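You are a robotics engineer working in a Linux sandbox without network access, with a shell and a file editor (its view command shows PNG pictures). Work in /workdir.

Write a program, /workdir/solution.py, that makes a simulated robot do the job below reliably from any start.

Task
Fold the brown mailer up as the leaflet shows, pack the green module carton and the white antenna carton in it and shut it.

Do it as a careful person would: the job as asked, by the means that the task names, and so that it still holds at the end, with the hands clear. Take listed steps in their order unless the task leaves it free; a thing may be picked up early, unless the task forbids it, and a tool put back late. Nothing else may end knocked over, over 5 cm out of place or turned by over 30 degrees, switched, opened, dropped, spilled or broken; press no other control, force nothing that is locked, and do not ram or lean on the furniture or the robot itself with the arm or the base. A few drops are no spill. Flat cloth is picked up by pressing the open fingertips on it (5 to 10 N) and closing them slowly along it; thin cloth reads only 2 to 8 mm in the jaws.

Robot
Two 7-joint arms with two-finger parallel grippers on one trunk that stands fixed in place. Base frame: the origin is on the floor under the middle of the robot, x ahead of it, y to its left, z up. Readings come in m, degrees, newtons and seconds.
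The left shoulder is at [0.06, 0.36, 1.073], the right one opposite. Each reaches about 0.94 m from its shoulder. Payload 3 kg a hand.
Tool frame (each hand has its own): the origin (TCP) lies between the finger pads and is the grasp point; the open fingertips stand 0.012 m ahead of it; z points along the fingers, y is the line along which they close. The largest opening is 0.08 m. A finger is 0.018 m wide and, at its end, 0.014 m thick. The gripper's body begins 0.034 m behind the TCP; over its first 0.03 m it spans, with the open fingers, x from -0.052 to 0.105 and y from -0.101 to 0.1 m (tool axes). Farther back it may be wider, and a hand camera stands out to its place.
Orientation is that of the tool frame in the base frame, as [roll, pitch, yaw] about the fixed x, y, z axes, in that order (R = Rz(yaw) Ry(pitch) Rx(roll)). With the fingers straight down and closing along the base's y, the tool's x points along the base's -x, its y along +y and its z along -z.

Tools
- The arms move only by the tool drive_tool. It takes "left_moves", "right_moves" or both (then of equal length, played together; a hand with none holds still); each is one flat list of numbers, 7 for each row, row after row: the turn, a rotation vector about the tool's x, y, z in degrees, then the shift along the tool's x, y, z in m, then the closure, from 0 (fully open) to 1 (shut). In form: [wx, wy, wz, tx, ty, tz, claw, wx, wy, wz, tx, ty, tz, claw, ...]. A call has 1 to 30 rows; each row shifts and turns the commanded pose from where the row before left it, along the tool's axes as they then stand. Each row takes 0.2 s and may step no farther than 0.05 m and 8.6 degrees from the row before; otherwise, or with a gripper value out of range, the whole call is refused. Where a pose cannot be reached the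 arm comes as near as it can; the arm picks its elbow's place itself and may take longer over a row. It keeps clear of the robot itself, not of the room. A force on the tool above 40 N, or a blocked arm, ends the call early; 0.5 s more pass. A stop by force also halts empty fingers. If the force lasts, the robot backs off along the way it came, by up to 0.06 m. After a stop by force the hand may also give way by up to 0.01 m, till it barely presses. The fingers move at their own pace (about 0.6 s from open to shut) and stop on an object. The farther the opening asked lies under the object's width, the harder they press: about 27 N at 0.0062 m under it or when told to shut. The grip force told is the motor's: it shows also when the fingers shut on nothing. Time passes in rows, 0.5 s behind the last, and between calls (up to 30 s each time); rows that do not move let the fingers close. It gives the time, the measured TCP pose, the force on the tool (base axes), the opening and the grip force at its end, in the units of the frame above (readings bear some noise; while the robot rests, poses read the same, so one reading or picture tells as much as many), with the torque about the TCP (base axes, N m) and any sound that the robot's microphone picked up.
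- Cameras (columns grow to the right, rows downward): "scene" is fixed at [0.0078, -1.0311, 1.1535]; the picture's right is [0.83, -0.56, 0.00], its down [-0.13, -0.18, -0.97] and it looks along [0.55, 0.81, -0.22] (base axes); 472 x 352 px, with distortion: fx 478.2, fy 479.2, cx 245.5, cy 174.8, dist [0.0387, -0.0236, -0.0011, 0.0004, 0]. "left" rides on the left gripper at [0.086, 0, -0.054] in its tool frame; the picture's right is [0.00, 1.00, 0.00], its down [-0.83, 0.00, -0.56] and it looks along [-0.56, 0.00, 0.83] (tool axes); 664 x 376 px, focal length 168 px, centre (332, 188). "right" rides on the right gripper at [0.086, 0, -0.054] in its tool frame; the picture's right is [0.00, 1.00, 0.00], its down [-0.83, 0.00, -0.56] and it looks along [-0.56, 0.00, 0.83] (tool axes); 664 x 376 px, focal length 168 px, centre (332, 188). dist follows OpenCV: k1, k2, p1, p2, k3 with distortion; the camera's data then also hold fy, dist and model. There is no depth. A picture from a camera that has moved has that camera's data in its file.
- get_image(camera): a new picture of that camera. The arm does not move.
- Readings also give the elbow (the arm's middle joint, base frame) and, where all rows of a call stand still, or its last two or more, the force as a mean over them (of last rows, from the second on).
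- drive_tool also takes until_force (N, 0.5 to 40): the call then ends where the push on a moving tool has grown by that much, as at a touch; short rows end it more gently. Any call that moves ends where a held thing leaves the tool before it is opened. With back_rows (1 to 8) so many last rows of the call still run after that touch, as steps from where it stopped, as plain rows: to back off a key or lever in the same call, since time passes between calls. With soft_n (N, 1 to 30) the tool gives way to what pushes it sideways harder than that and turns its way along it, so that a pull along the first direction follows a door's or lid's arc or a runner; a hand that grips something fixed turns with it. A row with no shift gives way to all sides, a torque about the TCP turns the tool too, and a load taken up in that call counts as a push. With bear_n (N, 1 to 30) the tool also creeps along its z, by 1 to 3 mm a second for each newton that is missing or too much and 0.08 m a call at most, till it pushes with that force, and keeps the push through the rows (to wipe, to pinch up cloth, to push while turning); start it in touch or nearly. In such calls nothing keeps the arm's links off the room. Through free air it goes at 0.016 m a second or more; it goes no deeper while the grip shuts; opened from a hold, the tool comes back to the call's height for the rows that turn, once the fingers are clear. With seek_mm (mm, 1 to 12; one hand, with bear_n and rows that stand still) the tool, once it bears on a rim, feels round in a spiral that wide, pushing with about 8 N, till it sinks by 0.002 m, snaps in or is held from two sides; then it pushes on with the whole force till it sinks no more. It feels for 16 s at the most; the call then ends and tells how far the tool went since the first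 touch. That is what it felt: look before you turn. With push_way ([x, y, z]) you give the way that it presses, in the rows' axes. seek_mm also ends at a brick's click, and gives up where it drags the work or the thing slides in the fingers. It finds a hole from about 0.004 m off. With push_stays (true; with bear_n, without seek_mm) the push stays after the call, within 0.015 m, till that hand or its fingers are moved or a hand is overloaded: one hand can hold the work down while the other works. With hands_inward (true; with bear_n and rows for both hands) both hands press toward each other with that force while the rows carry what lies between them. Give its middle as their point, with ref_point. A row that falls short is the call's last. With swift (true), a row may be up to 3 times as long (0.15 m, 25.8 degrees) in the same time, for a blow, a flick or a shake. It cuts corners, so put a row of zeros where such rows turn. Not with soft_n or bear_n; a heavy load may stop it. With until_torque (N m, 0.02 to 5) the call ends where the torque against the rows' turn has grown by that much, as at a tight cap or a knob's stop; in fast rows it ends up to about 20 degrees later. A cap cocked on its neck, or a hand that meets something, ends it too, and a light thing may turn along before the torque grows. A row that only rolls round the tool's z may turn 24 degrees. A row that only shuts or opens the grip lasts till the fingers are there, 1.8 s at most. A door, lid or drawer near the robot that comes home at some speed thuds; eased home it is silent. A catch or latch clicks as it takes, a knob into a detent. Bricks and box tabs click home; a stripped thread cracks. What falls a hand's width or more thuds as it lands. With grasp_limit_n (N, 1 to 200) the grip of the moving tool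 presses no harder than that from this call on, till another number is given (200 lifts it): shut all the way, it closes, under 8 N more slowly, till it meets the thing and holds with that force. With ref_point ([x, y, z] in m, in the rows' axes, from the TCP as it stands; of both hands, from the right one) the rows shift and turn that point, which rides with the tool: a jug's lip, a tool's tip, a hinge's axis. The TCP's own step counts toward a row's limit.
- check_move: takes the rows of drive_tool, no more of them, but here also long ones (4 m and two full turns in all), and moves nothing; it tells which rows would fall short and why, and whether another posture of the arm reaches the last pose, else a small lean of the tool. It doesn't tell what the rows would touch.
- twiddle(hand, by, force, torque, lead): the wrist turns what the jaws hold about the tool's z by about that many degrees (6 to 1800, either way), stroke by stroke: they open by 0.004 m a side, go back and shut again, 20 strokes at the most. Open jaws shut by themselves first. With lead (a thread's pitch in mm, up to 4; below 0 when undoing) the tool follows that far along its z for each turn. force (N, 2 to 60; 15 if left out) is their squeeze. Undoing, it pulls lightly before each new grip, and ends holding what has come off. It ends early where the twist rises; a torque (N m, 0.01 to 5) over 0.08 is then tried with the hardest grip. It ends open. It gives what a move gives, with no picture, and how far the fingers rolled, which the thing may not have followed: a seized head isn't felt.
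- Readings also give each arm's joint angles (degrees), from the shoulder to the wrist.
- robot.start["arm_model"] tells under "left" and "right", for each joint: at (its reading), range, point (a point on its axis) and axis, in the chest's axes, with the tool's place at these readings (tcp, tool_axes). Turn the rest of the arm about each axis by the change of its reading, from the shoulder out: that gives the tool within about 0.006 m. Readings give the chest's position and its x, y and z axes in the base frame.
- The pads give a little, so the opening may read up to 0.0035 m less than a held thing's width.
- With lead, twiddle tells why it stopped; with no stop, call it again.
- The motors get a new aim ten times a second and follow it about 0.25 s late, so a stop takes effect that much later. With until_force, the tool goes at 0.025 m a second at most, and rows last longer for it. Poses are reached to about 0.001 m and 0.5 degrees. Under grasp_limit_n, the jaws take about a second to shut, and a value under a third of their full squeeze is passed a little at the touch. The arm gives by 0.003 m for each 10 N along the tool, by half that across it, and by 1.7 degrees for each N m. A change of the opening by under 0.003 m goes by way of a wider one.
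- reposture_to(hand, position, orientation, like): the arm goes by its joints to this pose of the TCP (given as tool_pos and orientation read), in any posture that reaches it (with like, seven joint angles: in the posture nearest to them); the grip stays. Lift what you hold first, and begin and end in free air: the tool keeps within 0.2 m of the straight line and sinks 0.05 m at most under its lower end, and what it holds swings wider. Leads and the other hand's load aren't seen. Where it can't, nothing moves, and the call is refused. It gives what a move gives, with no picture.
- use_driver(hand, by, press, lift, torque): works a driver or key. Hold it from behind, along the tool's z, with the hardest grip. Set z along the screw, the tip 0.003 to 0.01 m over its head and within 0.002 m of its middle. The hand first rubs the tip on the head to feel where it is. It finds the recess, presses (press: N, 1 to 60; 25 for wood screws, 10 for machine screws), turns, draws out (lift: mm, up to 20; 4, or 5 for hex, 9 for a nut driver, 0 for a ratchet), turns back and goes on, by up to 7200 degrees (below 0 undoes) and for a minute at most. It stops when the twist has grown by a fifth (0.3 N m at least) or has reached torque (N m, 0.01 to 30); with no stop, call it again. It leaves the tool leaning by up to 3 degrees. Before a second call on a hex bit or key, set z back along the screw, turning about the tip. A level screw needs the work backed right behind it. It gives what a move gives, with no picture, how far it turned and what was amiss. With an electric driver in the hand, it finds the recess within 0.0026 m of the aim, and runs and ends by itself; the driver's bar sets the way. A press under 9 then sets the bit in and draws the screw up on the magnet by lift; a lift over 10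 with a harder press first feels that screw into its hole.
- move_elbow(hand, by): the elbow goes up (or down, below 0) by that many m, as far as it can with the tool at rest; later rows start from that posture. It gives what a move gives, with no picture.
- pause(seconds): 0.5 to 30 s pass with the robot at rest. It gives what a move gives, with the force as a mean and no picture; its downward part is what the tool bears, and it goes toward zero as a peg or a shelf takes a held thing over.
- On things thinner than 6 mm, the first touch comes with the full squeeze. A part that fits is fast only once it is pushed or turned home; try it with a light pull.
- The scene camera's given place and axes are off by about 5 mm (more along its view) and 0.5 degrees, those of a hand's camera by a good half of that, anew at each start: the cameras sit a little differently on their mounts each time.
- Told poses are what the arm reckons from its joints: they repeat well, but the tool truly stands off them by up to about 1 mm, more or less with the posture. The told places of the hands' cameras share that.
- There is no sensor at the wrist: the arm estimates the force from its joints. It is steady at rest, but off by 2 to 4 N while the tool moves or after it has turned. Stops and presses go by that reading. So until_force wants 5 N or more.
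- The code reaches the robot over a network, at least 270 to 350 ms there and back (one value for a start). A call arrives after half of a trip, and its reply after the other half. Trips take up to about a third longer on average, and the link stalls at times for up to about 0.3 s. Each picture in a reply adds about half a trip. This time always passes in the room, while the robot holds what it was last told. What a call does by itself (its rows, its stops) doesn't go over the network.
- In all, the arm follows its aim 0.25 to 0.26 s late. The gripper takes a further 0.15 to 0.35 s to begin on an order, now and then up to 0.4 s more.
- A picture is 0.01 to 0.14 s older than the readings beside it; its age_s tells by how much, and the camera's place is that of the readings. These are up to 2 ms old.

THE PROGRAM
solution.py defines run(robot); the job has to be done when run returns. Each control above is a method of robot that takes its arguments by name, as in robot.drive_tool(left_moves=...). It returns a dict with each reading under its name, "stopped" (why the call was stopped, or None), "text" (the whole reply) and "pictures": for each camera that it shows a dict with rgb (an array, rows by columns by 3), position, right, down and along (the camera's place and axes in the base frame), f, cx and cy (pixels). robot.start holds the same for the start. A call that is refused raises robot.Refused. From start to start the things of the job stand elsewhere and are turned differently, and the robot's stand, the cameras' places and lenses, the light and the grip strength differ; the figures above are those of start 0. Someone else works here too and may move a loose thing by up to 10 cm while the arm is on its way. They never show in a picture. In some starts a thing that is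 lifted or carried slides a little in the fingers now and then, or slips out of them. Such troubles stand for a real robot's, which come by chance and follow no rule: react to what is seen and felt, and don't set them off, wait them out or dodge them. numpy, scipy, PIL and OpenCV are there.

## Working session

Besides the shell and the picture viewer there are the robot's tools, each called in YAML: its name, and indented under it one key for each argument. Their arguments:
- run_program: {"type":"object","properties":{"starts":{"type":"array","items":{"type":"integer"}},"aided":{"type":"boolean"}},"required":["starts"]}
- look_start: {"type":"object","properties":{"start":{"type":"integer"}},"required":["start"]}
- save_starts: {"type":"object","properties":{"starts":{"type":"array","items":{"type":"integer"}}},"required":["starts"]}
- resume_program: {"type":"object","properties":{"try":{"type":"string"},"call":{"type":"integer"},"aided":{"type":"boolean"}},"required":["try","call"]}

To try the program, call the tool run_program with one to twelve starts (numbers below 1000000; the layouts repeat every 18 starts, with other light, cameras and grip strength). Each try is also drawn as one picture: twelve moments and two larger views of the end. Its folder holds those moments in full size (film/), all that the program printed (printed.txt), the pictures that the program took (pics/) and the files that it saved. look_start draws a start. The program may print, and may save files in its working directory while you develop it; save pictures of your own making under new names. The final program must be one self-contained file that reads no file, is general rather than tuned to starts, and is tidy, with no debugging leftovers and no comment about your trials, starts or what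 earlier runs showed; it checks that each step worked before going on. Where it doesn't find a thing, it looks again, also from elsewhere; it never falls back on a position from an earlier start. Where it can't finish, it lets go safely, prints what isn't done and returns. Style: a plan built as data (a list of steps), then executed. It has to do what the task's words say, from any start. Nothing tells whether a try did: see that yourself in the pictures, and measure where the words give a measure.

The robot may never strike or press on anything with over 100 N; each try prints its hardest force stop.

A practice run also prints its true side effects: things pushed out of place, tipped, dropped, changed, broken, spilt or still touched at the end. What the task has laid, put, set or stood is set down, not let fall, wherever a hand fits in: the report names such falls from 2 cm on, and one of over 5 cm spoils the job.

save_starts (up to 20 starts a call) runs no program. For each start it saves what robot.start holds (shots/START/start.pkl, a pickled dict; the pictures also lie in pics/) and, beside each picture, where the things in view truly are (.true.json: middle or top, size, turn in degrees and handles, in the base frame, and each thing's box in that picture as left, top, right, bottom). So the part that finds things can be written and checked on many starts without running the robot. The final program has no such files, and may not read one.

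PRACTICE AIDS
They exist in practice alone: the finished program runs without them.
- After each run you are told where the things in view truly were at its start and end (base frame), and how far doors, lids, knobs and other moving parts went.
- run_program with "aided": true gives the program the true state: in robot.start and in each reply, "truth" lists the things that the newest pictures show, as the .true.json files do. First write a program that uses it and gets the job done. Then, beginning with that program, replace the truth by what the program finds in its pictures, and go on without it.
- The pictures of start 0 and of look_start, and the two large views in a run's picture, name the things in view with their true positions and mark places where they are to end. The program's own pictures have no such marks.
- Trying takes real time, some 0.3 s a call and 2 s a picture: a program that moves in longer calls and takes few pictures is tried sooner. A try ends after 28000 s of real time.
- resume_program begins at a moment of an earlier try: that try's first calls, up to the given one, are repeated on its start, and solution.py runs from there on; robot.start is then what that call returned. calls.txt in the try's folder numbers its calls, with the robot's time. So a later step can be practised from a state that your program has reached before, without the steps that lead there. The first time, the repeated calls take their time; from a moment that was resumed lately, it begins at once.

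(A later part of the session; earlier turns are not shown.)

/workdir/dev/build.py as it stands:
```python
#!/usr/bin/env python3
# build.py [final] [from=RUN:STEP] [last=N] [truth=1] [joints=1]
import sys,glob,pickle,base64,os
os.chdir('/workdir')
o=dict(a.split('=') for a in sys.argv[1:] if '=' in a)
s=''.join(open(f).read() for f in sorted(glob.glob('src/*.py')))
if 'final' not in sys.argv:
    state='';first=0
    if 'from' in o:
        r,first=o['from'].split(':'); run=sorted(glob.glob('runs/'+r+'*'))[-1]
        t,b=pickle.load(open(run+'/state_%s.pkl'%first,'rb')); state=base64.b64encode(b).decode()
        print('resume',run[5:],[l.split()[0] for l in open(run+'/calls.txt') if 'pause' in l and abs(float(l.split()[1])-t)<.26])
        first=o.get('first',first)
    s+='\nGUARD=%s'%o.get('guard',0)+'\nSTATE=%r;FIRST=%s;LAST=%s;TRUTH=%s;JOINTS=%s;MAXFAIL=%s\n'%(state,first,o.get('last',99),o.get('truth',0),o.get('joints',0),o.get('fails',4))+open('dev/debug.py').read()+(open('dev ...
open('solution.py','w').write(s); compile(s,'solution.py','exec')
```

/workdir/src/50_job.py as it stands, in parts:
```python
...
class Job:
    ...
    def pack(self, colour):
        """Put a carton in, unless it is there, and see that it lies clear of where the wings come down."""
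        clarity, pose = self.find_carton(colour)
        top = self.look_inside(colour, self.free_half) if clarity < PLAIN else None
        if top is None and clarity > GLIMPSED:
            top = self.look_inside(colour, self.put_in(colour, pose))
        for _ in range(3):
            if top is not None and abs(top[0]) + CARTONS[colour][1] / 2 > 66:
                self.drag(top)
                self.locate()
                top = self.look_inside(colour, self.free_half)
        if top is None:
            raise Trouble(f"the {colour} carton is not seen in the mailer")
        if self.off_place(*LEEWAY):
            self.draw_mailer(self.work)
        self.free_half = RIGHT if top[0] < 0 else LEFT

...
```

resume_program:
  try: "070_start31"
  call: 287
  aided: true

```text
start 31: the program ran to its end; ended at 1746 s after 628 calls; force stops 0; side effects: trial module was dropped, not set down; trial antenna was dropped, not set down; green module carton was let fall 8 cm into its place; white antenna carton was let fall 7 cm into its place; picture: runs/073_start31/film.png
truly, at the start (base frame, m): brown mailer middle [0.489, 0.06, 0.741], turned -98.0 degrees; green module carton middle [0.572, 0.392, 0.749], turned -149.0 degrees; brown mailer inside top [0.493, 0.06, 0.743], turned -98.0 degrees; white antenna carton middle [0.644, -0.159, 0.749], turned 165.0 degrees; brown mailer right back ear middle [0.563, -0.074, 0.741], turned to 0.0 degrees (shut 90.0, open 0.0); brown mailer right lid wing middle [0.657, -0.076, 0.741], turned to 0.0 degrees (shut 90.0, open 0.0); brown mailer left inner wall middle [0.518, 0.257, 0.741], turned to 0.0 degrees (shut 90.0, open 0.0); brown mailer left wall top middle [0.513, 0.223, 0.741],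 turned to 0.0 degrees (shut 90.0, open 0.0); brown mailer right inner wall middle [0.461, -0.137, 0.741], turned to 0.0 degrees (shut 90.0, open 0.0); brown mailer left back ear middle [0.598, 0.168, 0.741], turned to 0.0 degrees (shut 90.0, open 0.0); brown mailer right wall top middle [0.466, -0.103, 0.741], turned to 0.0 degrees (shut 90.0, open 0.0); brown mailer left outer wall middle [0.508, 0.189, 0.741], turned to 0.0 degrees (shut 90.0, open 0.0); brown mailer right outer wall middle [0.471, -0.069, 0.741], turned to 0.0 degrees (shut 90.0, open 0.0); brown mailer left lid wing middle [0.689, 0.143, 0.741], turned to 0.0 degrees (shut 90.0, open 0.0); blue test plug middle [0.659, 0.505, 0.746], turned 90.0 degrees; brown mailer lid middle [0.672, 0.034, 0.741], turned to -0.0 degrees (shut 90.0, open 0.0)
truly, at the end (base frame, m): red test plug middle [0.659, -0.45, 0.746], turned 90.0 degrees; brown mailer left wall top middle [0.468, 0.102, 0.805], turned to 86.9 degrees (shut 90.0, open 0.0); brown mailer right wall top middle [0.469, -0.088, 0.805], turned to 86.0 degrees (shut 90.0, open 0.0); brown mailer left outer wall middle [0.468, 0.105, 0.773], turned to 89.6 degrees (shut 90.0, open 0.0); brown mailer left inner wall middle [0.468, 0.098, 0.774], turned to 92.4 degrees (shut 90.0, open 0.0); brown mailer right outer wall middle [0.469, -0.092, 0.773], turned to 89.6 degrees (shut 90.0, open 0.0); red test plug middle [0.659, -0.49, 0.746], turned 90.0 degrees; brown mailer right inner wall middle [0.469, -0.084, 0.774], turned to 93.3 degrees (shut 90.0, open 0.0); blue test plug middle [0.659, 0.505, 0.746], turned 90.0 degrees; yellow test plug middle [0.659, -0.51, 0.746], turned 90.0 degrees; blue test plug middle [0.659, 0.545, 0.746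], turned 90.0 degrees; yellow test plug middle [0.659, -0.55, 0.746], turned 90.0 degrees; red test lead middle [0.781, -0.47, 0.743]; brown mailer lid middle [0.469, 0.007, 0.802], turned to 91.1 degrees (shut 90.0, open 0.0); brown mailer back wall middle [0.53, 0.007, 0.773], turned to 91.1 degrees (shut 90.0, open 0.0); green test plug middle [0.659, -0.57, 0.746], turned 90.0 degrees
truly, parts that move: brown mailer right back ear turns from 90 (shut) to 0 (open) degrees: 0 at the start, 0 to 89.7 on the way, 89.5 at the end; brown mailer right lid wing turns from 90 (shut) to 0 (open) degrees: 0 at the start, -1.1 to 172 on the way, 96.7 at the end; brown mailer left inner wall turns from 90 (shut) to 0 (open) degrees: 0 at the start, 0 to 93.9 on the way, 92.4 at the end; brown mailer left wall top turns from 90 (shut) to 0 (open) degrees: 0 at the start, 0 to 89.4 on the way, 86.9 at the end; brown mailer right inner wall turns from 90 (shut) to 0 (open) degrees: 0 at the start, 0 to 94.6 on the way, 93.3 at the end; brown mailer left back ear turns from 90 (shut) to 0 (open) degrees: 0 at the start, 0 to 90 on the way, 90 at the end; brown mailer right wall top turns from 90 (shut) to 0 (open) degrees: 0 at the start, 0 to 89.5 on the way, 86 at the end; brown mailer left outer wall turns from 90 (shut) to 0 (open) degrees: 0 at the start, 0 to 90.4 on the way, 89.6 at the end
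Trouble in 'pack the green module carton': stopped in row 7 (left hand): the held thing left the tool; the commanded pose is now the measured one
Trouble in 'pack the green module carton': dropped
Trouble in 'pack the green module carton': dropped
Trouble in 'pack the white antenna carton': stopped in row 2 (right hand): the held thing left the tool; the commanded pose is now the measured one
Trouble in 'pack the white antenna carton': the white carton is not under the hand
Trouble in 'pack the white antenna carton': dropped
Trouble in 'pack the white antenna carton': dropped
Trouble in 'pack the white antenna carton': dropped
Trouble in 'pack the white antenna carton': dropped
The mailer is folded, packed and shut.
```

```bash
cd /workdir && awk '/^STEP/{n=$2} n<18' runs/073_start31/log.txt | grep -E "G=|W=|box=|DROP|FAIL|among|STEP" | cut -c1-130 | grep -v -E "w4[0-9]\.|w2[0-9]\."
```

```text
STEP 16 pack the green module carton 645.2
650.9 L -307 -17 220 0 0 0 80 | G=(572,392,749,-149,0) W=(648,-239,749,180,0) box=(469,23,741,0,0) liw=90 low=90 lwt=89 riw=90 row
677.5 L -150 1 89 0 4 0 0 | G=(470,224,749,-180,0) stopped in row 7 (left hand): the held thing left the tool; the commanded pose 
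FAIL Trouble('stopped in row 7 (left hand): the held thing left the tool; the commanded pose is now the measured one') [[40, 11, -
STEP 16 pack the green module carton 692.1
722.4 R 233 -38 48 0 0 -8 0 w9.0 | box=(471,-115,742,0,0)
DROP -112
752.8 L -112 2 89 0 6 0 50 | G=(473,34,749,179,180)
FAIL Trouble('dropped') [[43, 23, -1, 124, -7, 37, 48], [11, 6, -9, 135, 33, 42, -113]]
790.5 R -19 -40 48 0 0 -8 0 w9.0 | G=(472,123,749,180,180) box=(470,0,742,0,0)
STEP 16 pack the green module carton 801.2
823.0 R 95 -38 47 0 0 -8 0 w9.2 | G=(472,125,749,179,180)
830.2 R 210 -37 48 1 0 -8 0 w9.0 | box=(469,-114,742,0,0)
DROP -60
863.7 L -60 3 89 0 10 0 50 | G=(473,-52,752,180,180)
FAIL Trouble('dropped') [[52, 29, -6, 114, -6, 45, 51], [4, 6, -2, 135, 31, 42, -112]]
901.6 R -18 -38 48 0 0 -8 0 w9.2 | G=(473,60,752,179,180) box=(470,-1,742,0,0)
STEP 16 pack the green module carton 912.6
   among#28 True 241 [-61.5   2.2  21. ]
962.2 L -13 2 13 0 12 0 50 err [-1.6  0.5  2.5] | G=(474,35,752,179,180) box=(470,-9,741,0,0)
   among#30 True 223 [-44.1   2.   21. ]
1001.3 L -13 2 13 0 12 0 50 err [-1.2  1.2  2.4] | G=(474,26,752,179,180) box=(470,-18,741,0,0)
   among#32 True 234 [-42.3   2.   21. ]
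STEP 17 pack the white antenna carton 1024.4
1041.8 R 290 0 30 0 0 0 0 w7.4 | W=(475,-308,749,180,0)
FAIL Trouble('stopped in row 2 (right hand): the held thing left the tool; the commanded pose is now the measured one') [[9, 7, -6
STEP 17 pack the white antenna carton 1053.5
1061.3 R 288 7 46 0 0 0 52 err [ 1.7 -0.2 -0.8] | W=(457,-366,749,180,0)
FAIL Trouble('the white carton is not under the hand') [[9, 6, -6, 135, 32, 42, -112], [17, 15, -8, 152, 8, 14, 2]]
   snap 99 W=(452,-384,749,-180,0)
STEP 17 pack the white antenna carton 1071.2
DROP 125
1094.6 R 125 1 88 0 -5 0 34 err [0.4 1.5 0.4] | W=(471,-145,749,180,0)
FAIL Trouble('dropped') [[9, 6, -6, 135, 32, 42, -112], [43, 13, -14, 142, -4, 28, 33]]
STEP 17 pack the white antenna carton 1110.7
1124.4 L -95 -38 47 0 0 -8 0 w9.0 | box=(470,-20,742,-1,0)
1132.3 L -230 -40 48 1 0 -8 0 w9.0 | G=(474,160,752,179,180) box=(470,115,742,0,0)
   see#47 [471.2 116.    0.2] 0.58 | W=(470,-115,773,-180,0)
DROP 106
1163.0 R 106 2 88 0 -7 0 34 | W=(473,-7,749,180,180)
FAIL Trouble('dropped') [[14, 6, -12, 135, 33, 42, -114], [44, 24, -1, 122, -7, 38, 49]]
1200.4 L 20 -39 48 0 0 -8 0 w9.0 | G=(471,46,752,179,180) W=(470,-114,749,180,180) box=(467,1,741,0,0) liw=92
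STEP 17 pack the white antenna carton 1211.2
1224.8 L -95 -38 47 0 0 -8 0 w9.0 | G=(471,44,752,179,180) W=(471,-117,749,180,180) box=(467,-1,741,0,0)
1232.2 L -211 -36 48 0 0 -8 0 w9.0 | G=(474,160,753,180,180) box=(470,115,742,0,0)
DROP 99
1263.1 R 99 2 88 0 -7 0 34 | W=(472,-15,749,179,0)
FAIL Trouble('dropped') [[15, 7, -13, 135, 33, 43, -114], [48, 25, -4, 121, -6, 39, 48]]
1301.0 L 19 -39 48 0 0 -8 0 err [-1.3 -0.4 -1.2] w9.2 | G=(473,47,752,180,180) W=(471,-114,749,-180,0) box=(469,1,742,0,0)
STEP 17 pack the white antenna carton 1313.3
1326.9 L -95 -38 47 0 0 -8 0 w8.8 | G=(473,45,752,180,180) W=(472,-116,749,-179,0)
1334.3 L -210 -37 48 0 0 -8 0 w8.8 | G=(472,161,752,180,180) box=(469,116,742,0,0)
DROP 92
1365.9 R 92 2 88 0 -8 0 34 | W=(471,61,752,-180,180)
FAIL Trouble('dropped') [[7, 6, -5, 136, 32, 42, -112], [53, 26, -8, 120, -3, 40, 47]]
1396.6 L -95 -38 47 0 0 -8 0 w9.0 | box=(469,114,741,0,0)
1403.7 L 20 -37 48 0 0 -8 0 w9.0 | G=(472,45,753,180,180) W=(471,-54,752,-180,180) box=(468,0,742,0,0)
STEP 17 pack the white antenna carton 1414.4
   among#72 True 149 [52.1 10.8 21. ]
1464.3 R 13 11 13 0 -12 0 50 err [1.1 1.2 2.4] | G=(472,53,752,180,180) W=(472,-38,752,-179,180) box=(468,8,741,0,0)
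1466.6 R 13 11 113 0 -12 0 50 | G=(472,54,752,-180,180)
   among#74 True 163 [43.8  7.9 21. ]
```

```bash
cd /workdir && sed -i 's|CARTONS\[colour\]\[1\] / 2 > 66|CARTONS[colour][1] / 2 > 70|' src/50_job.py && cp -r src bak/src073 && python3 dev/build.py
```

```text
(no output)
```

run_program:
  starts: [40,41,42,43,44,45,46,47,48,49,50,51]
  aided: true

```text
start 40: the program ran to its end; ended at 983 s after 442 calls; force stops 0; side effects: none; picture: runs/074_start40/film.png
truly, at the start (base frame, m): brown mailer middle [0.577, 0.027, 0.741], turned -69.0 degrees; green module carton middle [0.687, 0.487, 0.749], turned 143.0 degrees; brown mailer inside top [0.581, 0.028, 0.743], turned -69.0 degrees; white antenna carton middle [0.8, -0.237, 0.749], turned 121.0 degrees; brown mailer left inner wall middle [0.506, 0.213, 0.741], turned to 0.0 degrees (shut 90.0, open 0.0); brown mailer left wall top middle [0.519, 0.181, 0.741], turned to 0.0 degrees (shut 90.0, open 0.0); brown mailer left outer wall middle [0.531, 0.148, 0.741], turned to 0.0 degrees (shut 90.0, open 0.0); brown mailer left front ear middle [0.448, 0.108, 0.741], turned to -0.0 degrees (shut 90.0, open 0.0); brown mailer left back ear middle [0.619, 0.174, 0.741], turned to 0.0 degrees (shut 90.0, open 0.0); brown mailer left lid wing middle [0.711, 0.196, 0.741], turned to 0.0 degrees (shut 90.0, open 0.0); green test plug middle [0.709, -0.56, 0.746], turned 90.0 degrees; green test plug middle [0.709, -0.52, 0.746], turned 90.0 degrees; yellow test plug middle [0.709, -0.5, 0.746], turned 90.0 degrees; brown mailer front wall middle [0.491, -0.006, 0.741], turned to 0.0 degrees (shut 90.0, open 0.0); brown mailer back wall middle [0.664, 0.06, 0.741], turned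 to -0.0 degrees (shut 90.0, open 0.0); yellow test plug middle [0.709, -0.46, 0.746], turned 90.0 degrees
truly, at the end (base frame, m): brown mailer left wall top middle [0.477, 0.099, 0.805], turned to 88.7 degrees (shut 90.0, open 0.0); red test plug middle [0.709, -0.4, 0.746], turned 90.0 degrees; brown mailer right wall top middle [0.468, -0.091, 0.805], turned to 88.7 degrees (shut 90.0, open 0.0); brown mailer left outer wall middle [0.478, 0.102, 0.773], turned to 89.6 degrees (shut 90.0, open 0.0); brown mailer left inner wall middle [0.477, 0.095, 0.774], turned to 90.6 degrees (shut 90.0, open 0.0); red test plug middle [0.709, -0.44, 0.746], turned 90.0 degrees; brown mailer right outer wall middle [0.468, -0.095, 0.773], turned to 89.6 degrees (shut 90.0, open 0.0); brown mailer right inner wall middle [0.468, -0.088, 0.774], turned to 90.6 degrees (shut 90.0, open 0.0); brown mailer lid middle [0.473, 0.004, 0.802], turned to 91.1 degrees (shut 90.0, open 0.0); brown mailer back wall middle [0.533, 0.001, 0.773], turned to 91.1 degrees (shut 90.0, open 0.0); red test lead middle [0.831, -0.42, 0.743]; brown mailer front wall middle [0.411, 0.007, 0.773], turned to 89.2 degrees (shut 90.0, open 0.0); yellow test lead middle [0.831, -0.48, 0.743]; green test lead middle [0.831, -0.54, 0.743]; blue test lead middle [0.83, 0.575, 0.743]
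truly, parts that move: brown mailer left inner wall turns from 90 (shut) to 0 (open) degrees: 0 at the start, 0 to 110.3 on the way, 90.6 at the end; brown mailer left wall top turns from 90 (shut) to 0 (open) degrees: 0 at the start, -0.5 to 98.7 on the way, 88.7 at the end; brown mailer left outer wall turns from 90 (shut) to 0 (open) degrees: 0 at the start, -3.8 to 90.6 on the way, 89.6 at the end; brown mailer left front ear turns from 90 (shut) to 0 (open) degrees: -0 at the start, -47.1 to 172 on the way, 89.5 at the end; brown mailer left back ear turns from 90 (shut) to 0 (open) degrees: 0 at the start, -42.6 to 172 on the way, 89.5 at the end; brown mailer left lid wing turns from 90 (shut) to 0 (open) degrees: 0 at the start, -1.5 to 172 on the way, 98.2 at the end; brown mailer front wall turns from 90 (shut) to 0 (open) degrees: 0 at the start, -4 to 153 on the way, 89.2 at the end; brown mailer back wall turns from 90 (shut) to 0 (open) degrees: -0 at the start, -0.6 to 151.6 on the way, 91.1 at the end
The mailer is folded, packed and shut.

start 41: the program ran to its end; ended at 1095 s after 514 calls; force stops 1, the hardest at 40 N; side effects: none; picture: runs/074_start41/film.png
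truly, at the start (base frame, m): brown mailer middle [0.501, -0.032, 0.741], turned -55.0 degrees; green module carton middle [0.547, 0.277, 0.749], turned 129.0 degrees; brown mailer inside top [0.504, -0.029, 0.743], turned -55.0 degrees; white antenna carton middle [0.629, -0.326, 0.749], turned -32.0 degrees; brown mailer left lid wing middle [0.588, 0.166, 0.741], turned to 0.0 degrees (shut 90.0, open 0.0); brown mailer left back ear middle [0.504, 0.121, 0.741], turned to 0.0 degrees (shut 90.0, open 0.0); brown mailer lid middle [0.651, 0.075, 0.741], turned to -0.0 degrees (shut 90.0, open 0.0); brown mailer right inner wall middle [0.616, -0.194, 0.741], turned to 0.0 degrees (shut 90.0, open 0.0); brown mailer tuck flap middle [0.722, 0.126, 0.741], turned to -0.0 degrees (shut 90.0, open 0.0); brown mailer right wall top middle [0.596, -0.166, 0.741], turned to 0.0 degrees (shut 90.0, open 0.0); brown mailer right front ear middle [0.497, -0.184, 0.741], turned to -0.0 degrees (shut 90.0, open 0.0); blue test plug middle [0.609, 0.405, 0.746], turned 90.0 degrees; brown mailer right outer wall middle [0.576, -0.137, 0.741], turned to 0.0 degrees (shut 90.0, open 0.0); brown mailer back wall middle [0.577, 0.022, 0.741], turned to -0.0 degrees (shut 90.0, open 0.0); blue test plug middle [0.609, 0.445, 0.746], turned 90.0 degrees; brown mailer left wall top middle [0.405, 0.103, 0.741], turned to 0.0 degrees (shut 90.0, open 0.0)
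truly, at the end (base frame, m): blue test plug middle [0.609, 0.405, 0.746], turned 90.0 degrees; blue test plug middle [0.609, 0.445, 0.746], turned 90.0 degrees; brown mailer right wall top middle [0.464, -0.116, 0.805], turned to 89.1 degrees (shut 90.0, open 0.0); grey test plug middle [0.609, 0.465, 0.746], turned 90.0 degrees; brown mailer right outer wall middle [0.464, -0.12, 0.773], turned to 89.6 degrees (shut 90.0, open 0.0); brown mailer right inner wall middle [0.464, -0.113, 0.774], turned to 90.2 degrees (shut 90.0, open 0.0); grey test plug middle [0.609, 0.505, 0.746], turned 90.0 degrees; blue test lead middle [0.73, 0.425, 0.743]; brown mailer left wall top middle [0.465, 0.074, 0.805], turned to 89.4 degrees (shut 90.0, open 0.0); black test plug middle [0.609, 0.525, 0.746], turned 90.0 degrees; brown mailer left outer wall middle [0.465, 0.077, 0.773], turned to 89.6 degrees (shut 90.0, open 0.0); brown mailer left inner wall middle [0.465, 0.07, 0.774], turned to 90.0 degrees (shut 90.0, open 0.0); grey test lead middle [0.73, 0.485, 0.743]; red test plug middle [0.609, -0.55, 0.746], turned 90.0 degrees; black test plug middle [0.609, 0.565, 0.746], turned 90.0 degrees; brown mailer back wall middle [0.525, -0.022, 0.773], turned to 91.1 degrees (shut 90.0, open 0.0)
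truly, parts that move: brown mailer left lid wing turns from 90 (shut) to 0 (open) degrees: 0 at the start, -1.5 to 172 on the way, 93.3 at the end; brown mailer left back ear turns from 90 (shut) to 0 (open) degrees: 0 at the start, -46 to 172 on the way, 89.6 at the end; brown mailer lid turns from 90 (shut) to 0 (open) degrees: -0 at the start, -1.9 to 91.1 on the way, 91.1 at the end; brown mailer right inner wall turns from 90 (shut) to 0 (open) degrees: 0 at the start, -0.2 to 109.7 on the way, 90.2 at the end; brown mailer tuck flap turns from 90 (shut) to 0 (open) degrees: -0 at the start, -1.4 to 118.2 on the way, 88.5 at the end; brown mailer right wall top turns from 90 (shut) to 0 (open) degrees: 0 at the start, -0.5 to 98.5 on the way, 89.1 at the end; brown mailer right front ear turns from 90 (shut) to 0 (open) degrees: -0 at the start, -50.8 to 172 on the way, 89.5 at the end; brown mailer right outer wall turns from 90 (shut) to 0 (open) degrees: 0 at the start, 0 to 90.6 on the way, 89.6 at the end
Trouble in 'raise the front wall': stopped in row 1 (right hand): the force on the tool passed its limit at 40 N (the readings are from after the stop); the commanded pose is now the measured one
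Trouble in 'pack the white antenna carton': stopped in row 8 (right hand): the held thing left the tool; the commanded pose is now the measured one
The mailer is folded, packed and shut.

start 42: the program ran to its end; ended at 1037 s after 467 calls; force stops 1, the hardest at 40 N; side effects: none; picture: runs/074_start42/film.png
truly, at the start (base frame, m): brown mailer middle [0.65, -0.063, 0.741], turned 161.0 degrees; green module carton middle [0.745, 0.304, 0.749], turned 111.0 degrees; brown mailer inside top [0.648, -0.067, 0.743], turned 161.0 degrees; white antenna carton middle [0.713, -0.39, 0.749], turned 102.0 degrees; brown mailer tuck flap middle [0.561, -0.321, 0.741], turned to -0.0 degrees (shut 90.0, open 0.0); brown mailer lid middle [0.59, -0.238, 0.741], turned to 0.0 degrees (shut 90.0, open 0.0); brown mailer left lid wing middle [0.694, -0.275, 0.741], turned to 0.0 degrees (shut 90.0, open 0.0); brown mailer right lid wing middle [0.485, -0.203, 0.741], turned to 0.0 degrees (shut 90.0, open 0.0); brown mailer back wall middle [0.619, -0.151, 0.741], turned to -0.0 degrees (shut 90.0, open 0.0); brown mailer left back ear middle [0.736, -0.19, 0.741], turned to 0.0 degrees (shut 90.0, open 0.0); brown mailer right back ear middle [0.504, -0.11, 0.741], turned to 0.0 degrees (shut 90.0, open 0.0); red test plug middle [0.709, -0.55, 0.746], turned 90.0 degrees; blue test plug middle [0.709, 0.405, 0.746], turned 90.0 degrees; brown mailer right front ear middle [0.564, 0.063, 0.741], turned to -0.0 degrees (shut 90.0, open 0.0); blue test plug middle [0.709, 0.445, 0.746], turned 90.0 degrees; red test plug middle [0.709, -0.59, 0.746], turned 90.0 degrees
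truly, at the end (base frame, m): brown mailer left wall top middle [0.469, 0.109, 0.805], turned to 89.6 degrees (shut 90.0, open 0.0); blue test plug middle [0.709, 0.405, 0.746], turned 90.0 degrees; brown mailer left outer wall middle [0.469, 0.112, 0.773], turned to 89.6 degrees (shut 90.0, open 0.0); brown mailer left inner wall middle [0.468, 0.105, 0.774], turned to 89.8 degrees (shut 90.0, open 0.0); brown mailer right wall top middle [0.464, -0.082, 0.805], turned to 88.3 degrees (shut 90.0, open 0.0); blue test plug middle [0.709, 0.445, 0.746], turned 90.0 degrees; brown mailer right outer wall middle [0.464, -0.085, 0.773], turned to 89.6 degrees (shut 90.0, open 0.0); grey test plug middle [0.709, 0.465, 0.746], turned 90.0 degrees; grey test plug middle [0.709, 0.505, 0.746], turned 90.0 degrees; black test plug middle [0.709, 0.525, 0.746], turned 90.0 degrees; brown mailer lid middle [0.467, 0.013, 0.803], turned to 90.7 degrees (shut 90.0, open 0.0); brown mailer back wall middle [0.527, 0.012, 0.773], turned to 91.2 degrees (shut 90.0, open 0.0); red test plug middle [0.709, -0.55, 0.746], turned 90.0 degrees; blue test lead middle [0.83, 0.425, 0.743]; black test plug middle [0.709, 0.565, 0.746], turned 90.0 degrees; brown mailer front wall middle [0.404, 0.015, 0.773], turned to 89.2 degrees (shut 90.0, open 0.0)
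truly, parts that move: brown mailer tuck flap turns from 90 (shut) to 0 (open) degrees: -0 at the start, -1.6 to 111.2 on the way, 88.9 at the end; brown mailer lid turns from 90 (shut) to 0 (open) degrees: 0 at the start, -0.8 to 90.7 on the way, 90.7 at the end; brown mailer left lid wing turns from 90 (shut) to 0 (open) degrees: 0 at the start, -1.5 to 171.6 on the way, 98.5 at the end; brown mailer right lid wing turns from 90 (shut) to 0 (open) degrees: 0 at the start, -1.5 to 170.3 on the way, 97.5 at the end; brown mailer back wall turns from 90 (shut) to 0 (open) degrees: -0 at the start, -0.4 to 152.1 on the way, 91.2 at the end; brown mailer left back ear turns from 90 (shut) to 0 (open) degrees: 0 at the start, -44.7 to 172 on the way, 89.5 at the end; brown mailer right back ear turns from 90 (shut) to 0 (open) degrees: 0 at the start, -44.7 to 172 on the way, 89.5 at the end; brown mailer right front ear turns from 90 (shut) to 0 (open) degrees: -0 at the start, -45 to 172 on the way, 89.5 at the end
The mailer is folded, packed and shut.

start 43: the program ran to its end; ended at 1032 s after 449 calls; force stops 0; side effects: none; picture: runs/074_start43/film.png
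truly, at the start (base frame, m): brown mailer middle [0.639, -0.016, 0.741], turned 59.0 degrees; green module carton middle [0.729, 0.291, 0.749], turned 126.0 degrees; brown mailer inside top [0.635, -0.014, 0.743], turned 59.0 degrees; white antenna carton middle [0.777, -0.305, 0.749], turned -127.0 degrees; brown mailer right lid wing middle [0.535, 0.174, 0.741], turned to 0.0 degrees (shut 90.0, open 0.0); brown mailer lid middle [0.48, 0.078, 0.741], turned to 0.0 degrees (shut 90.0, open 0.0); brown mailer right back ear middle [0.622, 0.136, 0.741], turned to 0.0 degrees (shut 90.0, open 0.0); brown mailer tuck flap middle [0.404, 0.123, 0.741], turned to -0.0 degrees (shut 90.0, open 0.0); brown mailer back wall middle [0.558, 0.032, 0.741], turned to -0.0 degrees (shut 90.0, open 0.0); brown mailer left inner wall middle [0.537, -0.187, 0.741], turned to 0.0 degrees (shut 90.0, open 0.0); brown mailer left front ear middle [0.655, -0.168, 0.741], turned to -0.0 degrees (shut 90.0, open 0.0); brown mailer left wall top middle [0.555, -0.158, 0.741], turned to 0.0 degrees (shut 90.0, open 0.0); brown mailer left outer wall middle [0.573, -0.128, 0.741], turned to 0.0 degrees (shut 90.0, open 0.0); brown mailer right outer wall middle [0.705, 0.096, 0.741], turned to 0.0 degrees (shut 90.0, open 0.0); brown mailer left lid wing middle [0.423, -0.017, 0.741], turned to 0.0 degrees (shut 90.0, open 0.0); brown mailer right wall top middle [0.722, 0.126, 0.741], turned to 0.0 degrees (shut 90.0, open 0.0)
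truly, at the end (base frame, m): brown mailer right wall top middle [0.472, -0.114, 0.805], turned to 87.6 degrees (shut 90.0, open 0.0); blue test plug middle [0.709, 0.405, 0.746], turned 90.0 degrees; brown mailer right outer wall middle [0.472, -0.118, 0.773], turned to 89.6 degrees (shut 90.0, open 0.0); brown mailer right inner wall middle [0.472, -0.111, 0.774], turned to 91.7 degrees (shut 90.0, open 0.0); blue test plug middle [0.709, 0.445, 0.746], turned 90.0 degrees; brown mailer left wall top middle [0.469, 0.076, 0.805], turned to 90.3 degrees (shut 90.0, open 0.0); grey test plug middle [0.709, 0.465, 0.746], turned 90.0 degrees; brown mailer left outer wall middle [0.469, 0.079, 0.773], turned to 89.6 degrees (shut 90.0, open 0.0); brown mailer left inner wall middle [0.469, 0.072, 0.773], turned to 89.0 degrees (shut 90.0, open 0.0); grey test plug middle [0.709, 0.505, 0.746], turned 90.0 degrees; black test plug middle [0.709, 0.525, 0.746], turned 90.0 degrees; brown mailer lid middle [0.471, -0.019, 0.802], turned to 91.0 degrees (shut 90.0, open 0.0); brown mailer back wall middle [0.531, -0.018, 0.773], turned to 91.2 degrees (shut 90.0, open 0.0); red test plug middle [0.709, -0.55, 0.746], turned 90.0 degrees; blue test lead middle [0.83, 0.425, 0.743]; black test plug middle [0.709, 0.565, 0.746], turned 90.0 degrees
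truly, parts that move: brown mailer right lid wing turns from 90 (shut) to 0 (open) degrees: 0 at the start, -1.5 to 172 on the way, 97.3 at the end; brown mailer lid turns from 90 (shut) to 0 (open) degrees: 0 at the start, -1.8 to 91 on the way, 91 at the end; brown mailer right back ear turns from 90 (shut) to 0 (open) degrees: 0 at the start, -42.6 to 172 on the way, 89.5 at the end; brown mailer tuck flap turns from 90 (shut) to 0 (open) degrees: -0 at the start, -1.6 to 113.1 on the way, 88.6 at the end; brown mailer back wall turns from 90 (shut) to 0 (open) degrees: -0 at the start, -0.4 to 151.6 on the way, 91.2 at the end; brown mailer left inner wall turns from 90 (shut) to 0 (open) degrees: 0 at the start, 0 to 109.4 on the way, 89 at the end; brown mailer left front ear turns from 90 (shut) to 0 (open) degrees: -0 at the start, -50.7 to 172 on the way, 89.5 at the end; brown mailer left wall top turns from 90 (shut) to 0 (open) degrees: 0 at the start, -0.6 to 98.6 on the way, 90.3 at the end
The mailer is folded, packed and shut.

start 44: the program ran to its end; ended at 995 s after 451 calls; force stops 0; side effects: none; picture: runs/074_start44/film.png
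truly, at the start (base frame, m): brown mailer middle [0.656, -0.017, 0.741], turned 48.0 degrees; green module carton middle [0.647, 0.475, 0.749], turned -102.0 degrees; brown mailer inside top [0.653, -0.014, 0.743], turned 48.0 degrees; white antenna carton middle [0.67, -0.291, 0.749], turned -129.0 degrees; brown mailer left front ear middle [0.643, -0.169, 0.741], turned to -0.0 degrees (shut 90.0, open 0.0); brown mailer tuck flap middle [0.454, 0.165, 0.741], turned to -0.0 degrees (shut 90.0, open 0.0); brown mailer left inner wall middle [0.523, -0.165, 0.741], turned to 0.0 degrees (shut 90.0, open 0.0); red test plug middle [0.659, -0.4, 0.746], turned 90.0 degrees; brown mailer left wall top middle [0.546, -0.139, 0.741], turned to 0.0 degrees (shut 90.0, open 0.0); brown mailer lid middle [0.519, 0.107, 0.741], turned to 0.0 degrees (shut 90.0, open 0.0); brown mailer right lid wing middle [0.592, 0.189, 0.741], turned to 0.0 degrees (shut 90.0, open 0.0); brown mailer left outer wall middle [0.57, -0.113, 0.741], turned to 0.0 degrees (shut 90.0, open 0.0); red test plug middle [0.659, -0.44, 0.746], turned 90.0 degrees; yellow test plug middle [0.659, -0.46, 0.746], turned 90.0 degrees; brown mailer left lid wing middle [0.445, 0.025, 0.741], turned to 0.0 degrees (shut 90.0, open 0.0); brown mailer back wall middle [0.587, 0.046, 0.741], turned to -0.0 degrees (shut 90.0, open 0.0)
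truly, at the end (base frame, m): red test plug middle [0.659, -0.4, 0.746], turned 90.0 degrees; brown mailer right wall top middle [0.47, -0.112, 0.805], turned to 90.0 degrees (shut 90.0, open 0.0); red test plug middle [0.659, -0.44, 0.746], turned 90.0 degrees; brown mailer right outer wall middle [0.47, -0.115, 0.773], turned to 89.6 degrees (shut 90.0, open 0.0); brown mailer right inner wall middle [0.47, -0.108, 0.774], turned to 89.4 degrees (shut 90.0, open 0.0); brown mailer right lid wing middle [0.47, -0.1, 0.779], turned to 98.1 degrees (shut 90.0, open 0.0); brown mailer left wall top middle [0.464, 0.078, 0.805], turned to 89.1 degrees (shut 90.0, open 0.0); brown mailer left outer wall middle [0.464, 0.082, 0.773], turned to 89.6 degrees (shut 90.0, open 0.0); brown mailer left inner wall middle [0.464, 0.075, 0.774], turned to 90.2 degrees (shut 90.0, open 0.0); red test lead middle [0.781, -0.42, 0.743]; blue test plug middle [0.659, 0.555, 0.746], turned 90.0 degrees; brown mailer lid middle [0.467, -0.017, 0.802], turned to 91.0 degrees (shut 90.0, open 0.0); brown mailer back wall middle [0.528, -0.015, 0.773], turned to 91.2 degrees (shut 90.0, open 0.0); yellow test lead middle [0.781, -0.48, 0.743]; blue test plug middle [0.659, 0.595, 0.746], turned 90.0 degrees; brown mailer front wall middle [0.405, -0.019, 0.773], turned to 89.2 degrees (shut 90.0, open 0.0)
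truly, parts that move: brown mailer left front ear turns from 90 (shut) to 0 (open) degrees: -0 at the start, -51.4 to 172 on the way, 89.5 at the end; brown mailer tuck flap turns from 90 (shut) to 0 (open) degrees: -0 at the start, -1.5 to 115 on the way, 88.6 at the end; brown mailer left inner wall turns from 90 (shut) to 0 (open) degrees: 0 at the start, 0 to 109.5 on the way, 90.2 at the end; brown mailer left wall top turns from 90 (shut) to 0 (open) degrees: 0 at the start, -0.6 to 97.8 on the way, 89.1 at the end; brown mailer lid turns from 90 (shut) to 0 (open) degrees: 0 at the start, -0.9 to 91.1 on the way, 91 at the end; brown mailer right lid wing turns from 90 (shut) to 0 (open) degrees: 0 at the start, -1.5 to 171.2 on the way, 98.1 at the end; brown mailer left outer wall turns from 90 (shut) to 0 (open) degrees: 0 at the start, -3 to 90.6 on the way, 89.6 at the end; brown mailer left lid wing turns from 90 (shut) to 0 (open) degrees: 0 at the start, -1.5 to 172 on the way, 97 at the end
The mailer is folded, packed and shut.

start 45: the program ran to its end; ended at 1038 s after 466 calls; force stops 0; side effects: none; picture: runs/074_start45/film.png
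truly, at the start (base frame, m): brown mailer middle [0.63, -0.004, 0.741], turned 91.0 degrees; green module carton middle [0.492, 0.286, 0.749], turned -90.0 degrees; brown mailer inside top [0.626, -0.004, 0.743], turned 91.0 degrees; white antenna carton middle [0.707, -0.391, 0.749], turned 34.0 degrees; brown mailer right back ear middle [0.535, 0.116, 0.741], turned to 0.0 degrees (shut 90.0, open 0.0); brown mailer right lid wing middle [0.442, 0.102, 0.741], turned to 0.0 degrees (shut 90.0, open 0.0); brown mailer right inner wall middle [0.625, 0.195, 0.741], turned to 0.0 degrees (shut 90.0, open 0.0); brown mailer left back ear middle [0.541, -0.128, 0.741], turned to 0.0 degrees (shut 90.0, open 0.0); brown mailer right wall top middle [0.626, 0.161, 0.741], turned to 0.0 degrees (shut 90.0, open 0.0); brown mailer left lid wing middle [0.447, -0.119, 0.741], turned to 0.0 degrees (shut 90.0, open 0.0); brown mailer left inner wall middle [0.635, -0.203, 0.741], turned to 0.0 degrees (shut 90.0, open 0.0); brown mailer right outer wall middle [0.627, 0.126, 0.741], turned to 0.0 degrees (shut 90.0, open 0.0); brown mailer left wall top middle [0.634, -0.169, 0.741], turned to 0.0 degrees (shut 90.0, open 0.0); brown mailer left outer wall middle [0.633, -0.134, 0.741], turned to 0.0 degrees (shut 90.0, open 0.0); blue test plug middle [0.609, 0.405, 0.746], turned 90.0 degrees; brown mailer lid middle [0.445, -0.008, 0.741], turned to 0.0 degrees (shut 90.0, open 0.0)
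truly, at the end (base frame, m): blue test plug middle [0.609, 0.405, 0.746], turned 90.0 degrees; blue test plug middle [0.609, 0.445, 0.746], turned 90.0 degrees; brown mailer left wall top middle [0.467, 0.115, 0.805], turned to 88.8 degrees (shut 90.0, open 0.0); grey test plug middle [0.609, 0.465, 0.746], turned 90.0 degrees; brown mailer left outer wall middle [0.467, 0.119, 0.773], turned to 89.6 degrees (shut 90.0, open 0.0); brown mailer left inner wall middle [0.467, 0.112, 0.774], turned to 90.6 degrees (shut 90.0, open 0.0); grey test plug middle [0.609, 0.505, 0.746], turned 90.0 degrees; brown mailer right wall top middle [0.469, -0.075, 0.805], turned to 88.8 degrees (shut 90.0, open 0.0); blue test lead middle [0.73, 0.425, 0.743]; brown mailer right outer wall middle [0.47, -0.078, 0.773], turned to 89.6 degrees (shut 90.0, open 0.0); black test plug middle [0.609, 0.525, 0.746], turned 90.0 degrees; brown mailer right inner wall middle [0.469, -0.071, 0.774], turned to 90.6 degrees (shut 90.0, open 0.0); red test plug middle [0.609, -0.55, 0.746], turned 90.0 degrees; grey test lead middle [0.73, 0.485, 0.743]; black test plug middle [0.609, 0.565, 0.746], turned 90.0 degrees; brown mailer back wall middle [0.529, 0.021, 0.773], turned to 91.2 degrees (shut 90.0, open 0.0)
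truly, parts that move: brown mailer right back ear turns from 90 (shut) to 0 (open) degrees: 0 at the start, -44.1 to 172 on the way, 89.5 at the end; brown mailer right lid wing turns from 90 (shut) to 0 (open) degrees: 0 at the start, -1.5 to 172 on the way, 98.1 at the end; brown mailer right inner wall turns from 90 (shut) to 0 (open) degrees: 0 at the start, 0 to 110.6 on the way, 90.6 at the end; brown mailer left back ear turns from 90 (shut) to 0 (open) degrees: 0 at the start, -44.1 to 172 on the way, 89.6 at the end; brown mailer right wall top turns from 90 (shut) to 0 (open) degrees: 0 at the start, -0.6 to 98.8 on the way, 88.8 at the end; brown mailer left lid wing turns from 90 (shut) to 0 (open) degrees: 0 at the start, -1.5 to 172 on the way, 97.3 at the end; brown mailer left inner wall turns from 90 (shut) to 0 (open) degrees: 0 at the start, 0 to 109.7 on the way, 90.6 at the end; brown mailer right outer wall turns from 90 (shut) to 0 (open) degrees: 0 at the start, 0 to 90.6 on the way, 89.6 at the end
The mailer is folded, packed and shut.

start 46: the program ran to its end; ended at 1000 s after 441 calls; force stops 0; side effects: none; picture: runs/074_start46/film.png
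truly, at the start (base frame, m): brown mailer middle [0.549, 0.049, 0.741], turned -82.0 degrees; green module carton middle [0.723, 0.378, 0.749], turned -56.0 degrees; brown mailer inside top [0.553, 0.049, 0.743], turned -82.0 degrees; white antenna carton middle [0.593, -0.333, 0.749], turned 87.0 degrees; brown mailer right inner wall middle [0.577, -0.149, 0.741], turned to 0.0 degrees (shut 90.0, open 0.0); brown mailer right wall top middle [0.572, -0.115, 0.741], turned to 0.0 degrees (shut 90.0, open 0.0); brown mailer right outer wall middle [0.567, -0.08, 0.741], turned to 0.0 degrees (shut 90.0, open 0.0); brown mailer right back ear middle [0.657, -0.06, 0.741], turned to 0.0 degrees (shut 90.0, open 0.0); brown mailer left inner wall middle [0.522, 0.246, 0.741], turned to 0.0 degrees (shut 90.0, open 0.0); brown mailer left wall top middle [0.527, 0.212, 0.741], turned to 0.0 degrees (shut 90.0, open 0.0); brown mailer left front ear middle [0.442, 0.157, 0.741], turned to -0.0 degrees (shut 90.0, open 0.0); brown mailer right front ear middle [0.475, -0.085, 0.741], turned to -0.0 degrees (shut 90.0, open 0.0); brown mailer left outer wall middle [0.532, 0.178, 0.741], turned to 0.0 degrees (shut 90.0, open 0.0); brown mailer right lid wing middle [0.748, -0.035, 0.741], turned to 0.0 degrees (shut 90.0, open 0.0); brown mailer back wall middle [0.642, 0.062, 0.741], turned to -0.0 degrees (shut 90.0, open 0.0); brown mailer left back ear middle [0.623, 0.183, 0.741], turned to 0.0 degrees (shut 90.0, open 0.0)
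truly, at the end (base frame, m): brown mailer left wall top middle [0.484, 0.099, 0.805], turned to 88.8 degrees (shut 90.0, open 0.0); blue test plug middle [0.659, 0.455, 0.746], turned 90.0 degrees; brown mailer right wall top middle [0.481, -0.091, 0.805], turned to 86.3 degrees (shut 90.0, open 0.0); brown mailer left outer wall middle [0.484, 0.102, 0.773], turned to 89.6 degrees (shut 90.0, open 0.0); brown mailer left inner wall middle [0.484, 0.095, 0.774], turned to 90.5 degrees (shut 90.0, open 0.0); brown mailer right outer wall middle [0.481, -0.095, 0.773], turned to 89.6 degrees (shut 90.0, open 0.0); brown mailer right inner wall middle [0.481, -0.088, 0.774], turned to 93.1 degrees (shut 90.0, open 0.0); blue test plug middle [0.659, 0.495, 0.746], turned 90.0 degrees; red test plug middle [0.659, -0.5, 0.746], turned 90.0 degrees; red test plug middle [0.659, -0.54, 0.746], turned 90.0 degrees; grey test plug middle [0.659, 0.555, 0.746], turned 90.0 degrees; yellow test plug middle [0.659, -0.56, 0.746], turned 90.0 degrees; blue test lead middle [0.78, 0.475, 0.743]; brown mailer lid middle [0.483, 0.004, 0.803], turned to 90.8 degrees (shut 90.0, open 0.0); brown mailer back wall middle [0.544, 0.003, 0.773], turned to 91.1 degrees (shut 90.0, open 0.0); red test lead middle [0.781, -0.52, 0.743]
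truly, parts that move: brown mailer right inner wall turns from 90 (shut) to 0 (open) degrees: 0 at the start, -0.1 to 111.8 on the way, 93.1 at the end; brown mailer right wall top turns from 90 (shut) to 0 (open) degrees: 0 at the start, -0.5 to 88.9 on the way, 86.3 at the end; brown mailer right outer wall turns from 90 (shut) to 0 (open) degrees: 0 at the start, 0 to 90.7 on the way, 89.6 at the end; brown mailer right back ear turns from 90 (shut) to 0 (open) degrees: 0 at the start, -39.5 to 172 on the way, 89.7 at the end; brown mailer left inner wall turns from 90 (shut) to 0 (open) degrees: 0 at the start, 0 to 109.7 on the way, 90.5 at the end; brown mailer left wall top turns from 90 (shut) to 0 (open) degrees: 0 at the start, -0.5 to 98.6 on the way, 88.8 at the end; brown mailer left front ear turns from 90 (shut) to 0 (open) degrees: -0 at the start, -48.2 to 172 on the way, 89.5 at the end; brown mailer right front ear turns from 90 (shut) to 0 (open) degrees: -0 at the start, -48.2 to 172 on the way, 89.5 at the end
The mailer is folded, packed and shut.

start 47: the program ran to its end; ended at 1009 s after 471 calls; force stops 0; side effects: none; picture: runs/074_start47/film.png
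truly, at the start (base frame, m): brown mailer middle [0.557, 0.126, 0.741], turned -152.0 degrees; green module carton middle [0.462, 0.331, 0.749], turned 138.0 degrees; brown mailer inside top [0.559, 0.122, 0.743], turned -152.0 degrees; white antenna carton middle [0.419, -0.148, 0.749], turned -172.0 degrees; blue test plug middle [0.609, 0.505, 0.746], turned 90.0 degrees; brown mailer right lid wing middle [0.546, -0.09, 0.741], turned to 0.0 degrees (shut 90.0, open 0.0); blue test plug middle [0.609, 0.545, 0.746], turned 90.0 degrees; grey test plug middle [0.609, 0.565, 0.746], turned 90.0 degrees; brown mailer tuck flap middle [0.684, -0.115, 0.741], turned to -0.0 degrees (shut 90.0, open 0.0); brown mailer lid middle [0.643, -0.037, 0.741], turned to 0.0 degrees (shut 90.0, open 0.0); grey test plug middle [0.609, 0.605, 0.746], turned 90.0 degrees; brown mailer right back ear middle [0.491, -0.012, 0.741], turned to 0.0 degrees (shut 90.0, open 0.0); brown mailer left front ear middle [0.623, 0.264, 0.741], turned to -0.0 degrees (shut 90.0, open 0.0); black test plug middle [0.609, 0.625, 0.746], turned 90.0 degrees; brown mailer back wall middle [0.6, 0.043, 0.741], turned to -0.0 degrees (shut 90.0, open 0.0); blue test lead middle [0.73, 0.525, 0.743]
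truly, at the end (base frame, m): brown mailer left wall top middle [0.469, 0.115, 0.805], turned to 89.4 degrees (shut 90.0, open 0.0); brown mailer left outer wall middle [0.469, 0.118, 0.773], turned to 89.6 degrees (shut 90.0, open 0.0); brown mailer left inner wall middle [0.469, 0.111, 0.774], turned to 90.0 degrees (shut 90.0, open 0.0); blue test plug middle [0.609, 0.505, 0.746], turned 90.0 degrees; brown mailer right wall top middle [0.469, -0.076, 0.805], turned to 89.6 degrees (shut 90.0, open 0.0); brown mailer right outer wall middle [0.469, -0.079, 0.773], turned to 89.6 degrees (shut 90.0, open 0.0); brown mailer right inner wall middle [0.469, -0.072, 0.774], turned to 89.7 degrees (shut 90.0, open 0.0); red test lead middle [0.731, -0.47, 0.743]; blue test plug middle [0.609, 0.545, 0.746], turned 90.0 degrees; grey test plug middle [0.609, 0.565, 0.746], turned 90.0 degrees; brown mailer lid middle [0.469, 0.019, 0.802], turned to 91.0 degrees (shut 90.0, open 0.0); brown mailer back wall middle [0.53, 0.02, 0.773], turned to 91.2 degrees (shut 90.0, open 0.0); blue test lead middle [0.73, 0.525, 0.743]; yellow test lead middle [0.731, -0.53, 0.743]; grey test plug middle [0.609, 0.605, 0.746], turned 90.0 degrees; brown mailer front wall middle [0.407, 0.019, 0.773], turned to 89.1 degrees (shut 90.0, open 0.0)
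truly, parts that move: brown mailer right lid wing turns from 90 (shut) to 0 (open) degrees: 0 at the start, -1.5 to 172 on the way, 98.3 at the end; brown mailer tuck flap turns from 90 (shut) to 0 (open) degrees: -0 at the start, -1.2 to 112.9 on the way, 88.6 at the end; brown mailer lid turns from 90 (shut) to 0 (open) degrees: 0 at the start, -2.6 to 91 on the way, 91 at the end; brown mailer right back ear turns from 90 (shut) to 0 (open) degrees: 0 at the start, -42 to 172 on the way, 89.5 at the end; brown mailer left front ear turns from 90 (shut) to 0 (open) degrees: -0 at the start, -50.7 to 172 on the way, 89.5 at the end; brown mailer back wall turns from 90 (shut) to 0 (open) degrees: -0 at the start, -0 to 151.4 on the way, 91.2 at the end; brown mailer front wall turns from 90 (shut) to 0 (open) degrees: 0 at the start, 0 to 154 on the way, 89.1 at the end; brown mailer left outer wall turns from 90 (shut) to 0 (open) degrees: 0 at the start, -3.9 to 90.6 on the way, 89.6 at the end
The mailer is folded, packed and shut.

start 48: the program ran to its end; ended at 1038 s after 483 calls; force stops 0; side effects: none; picture: runs/074_start48/film.png
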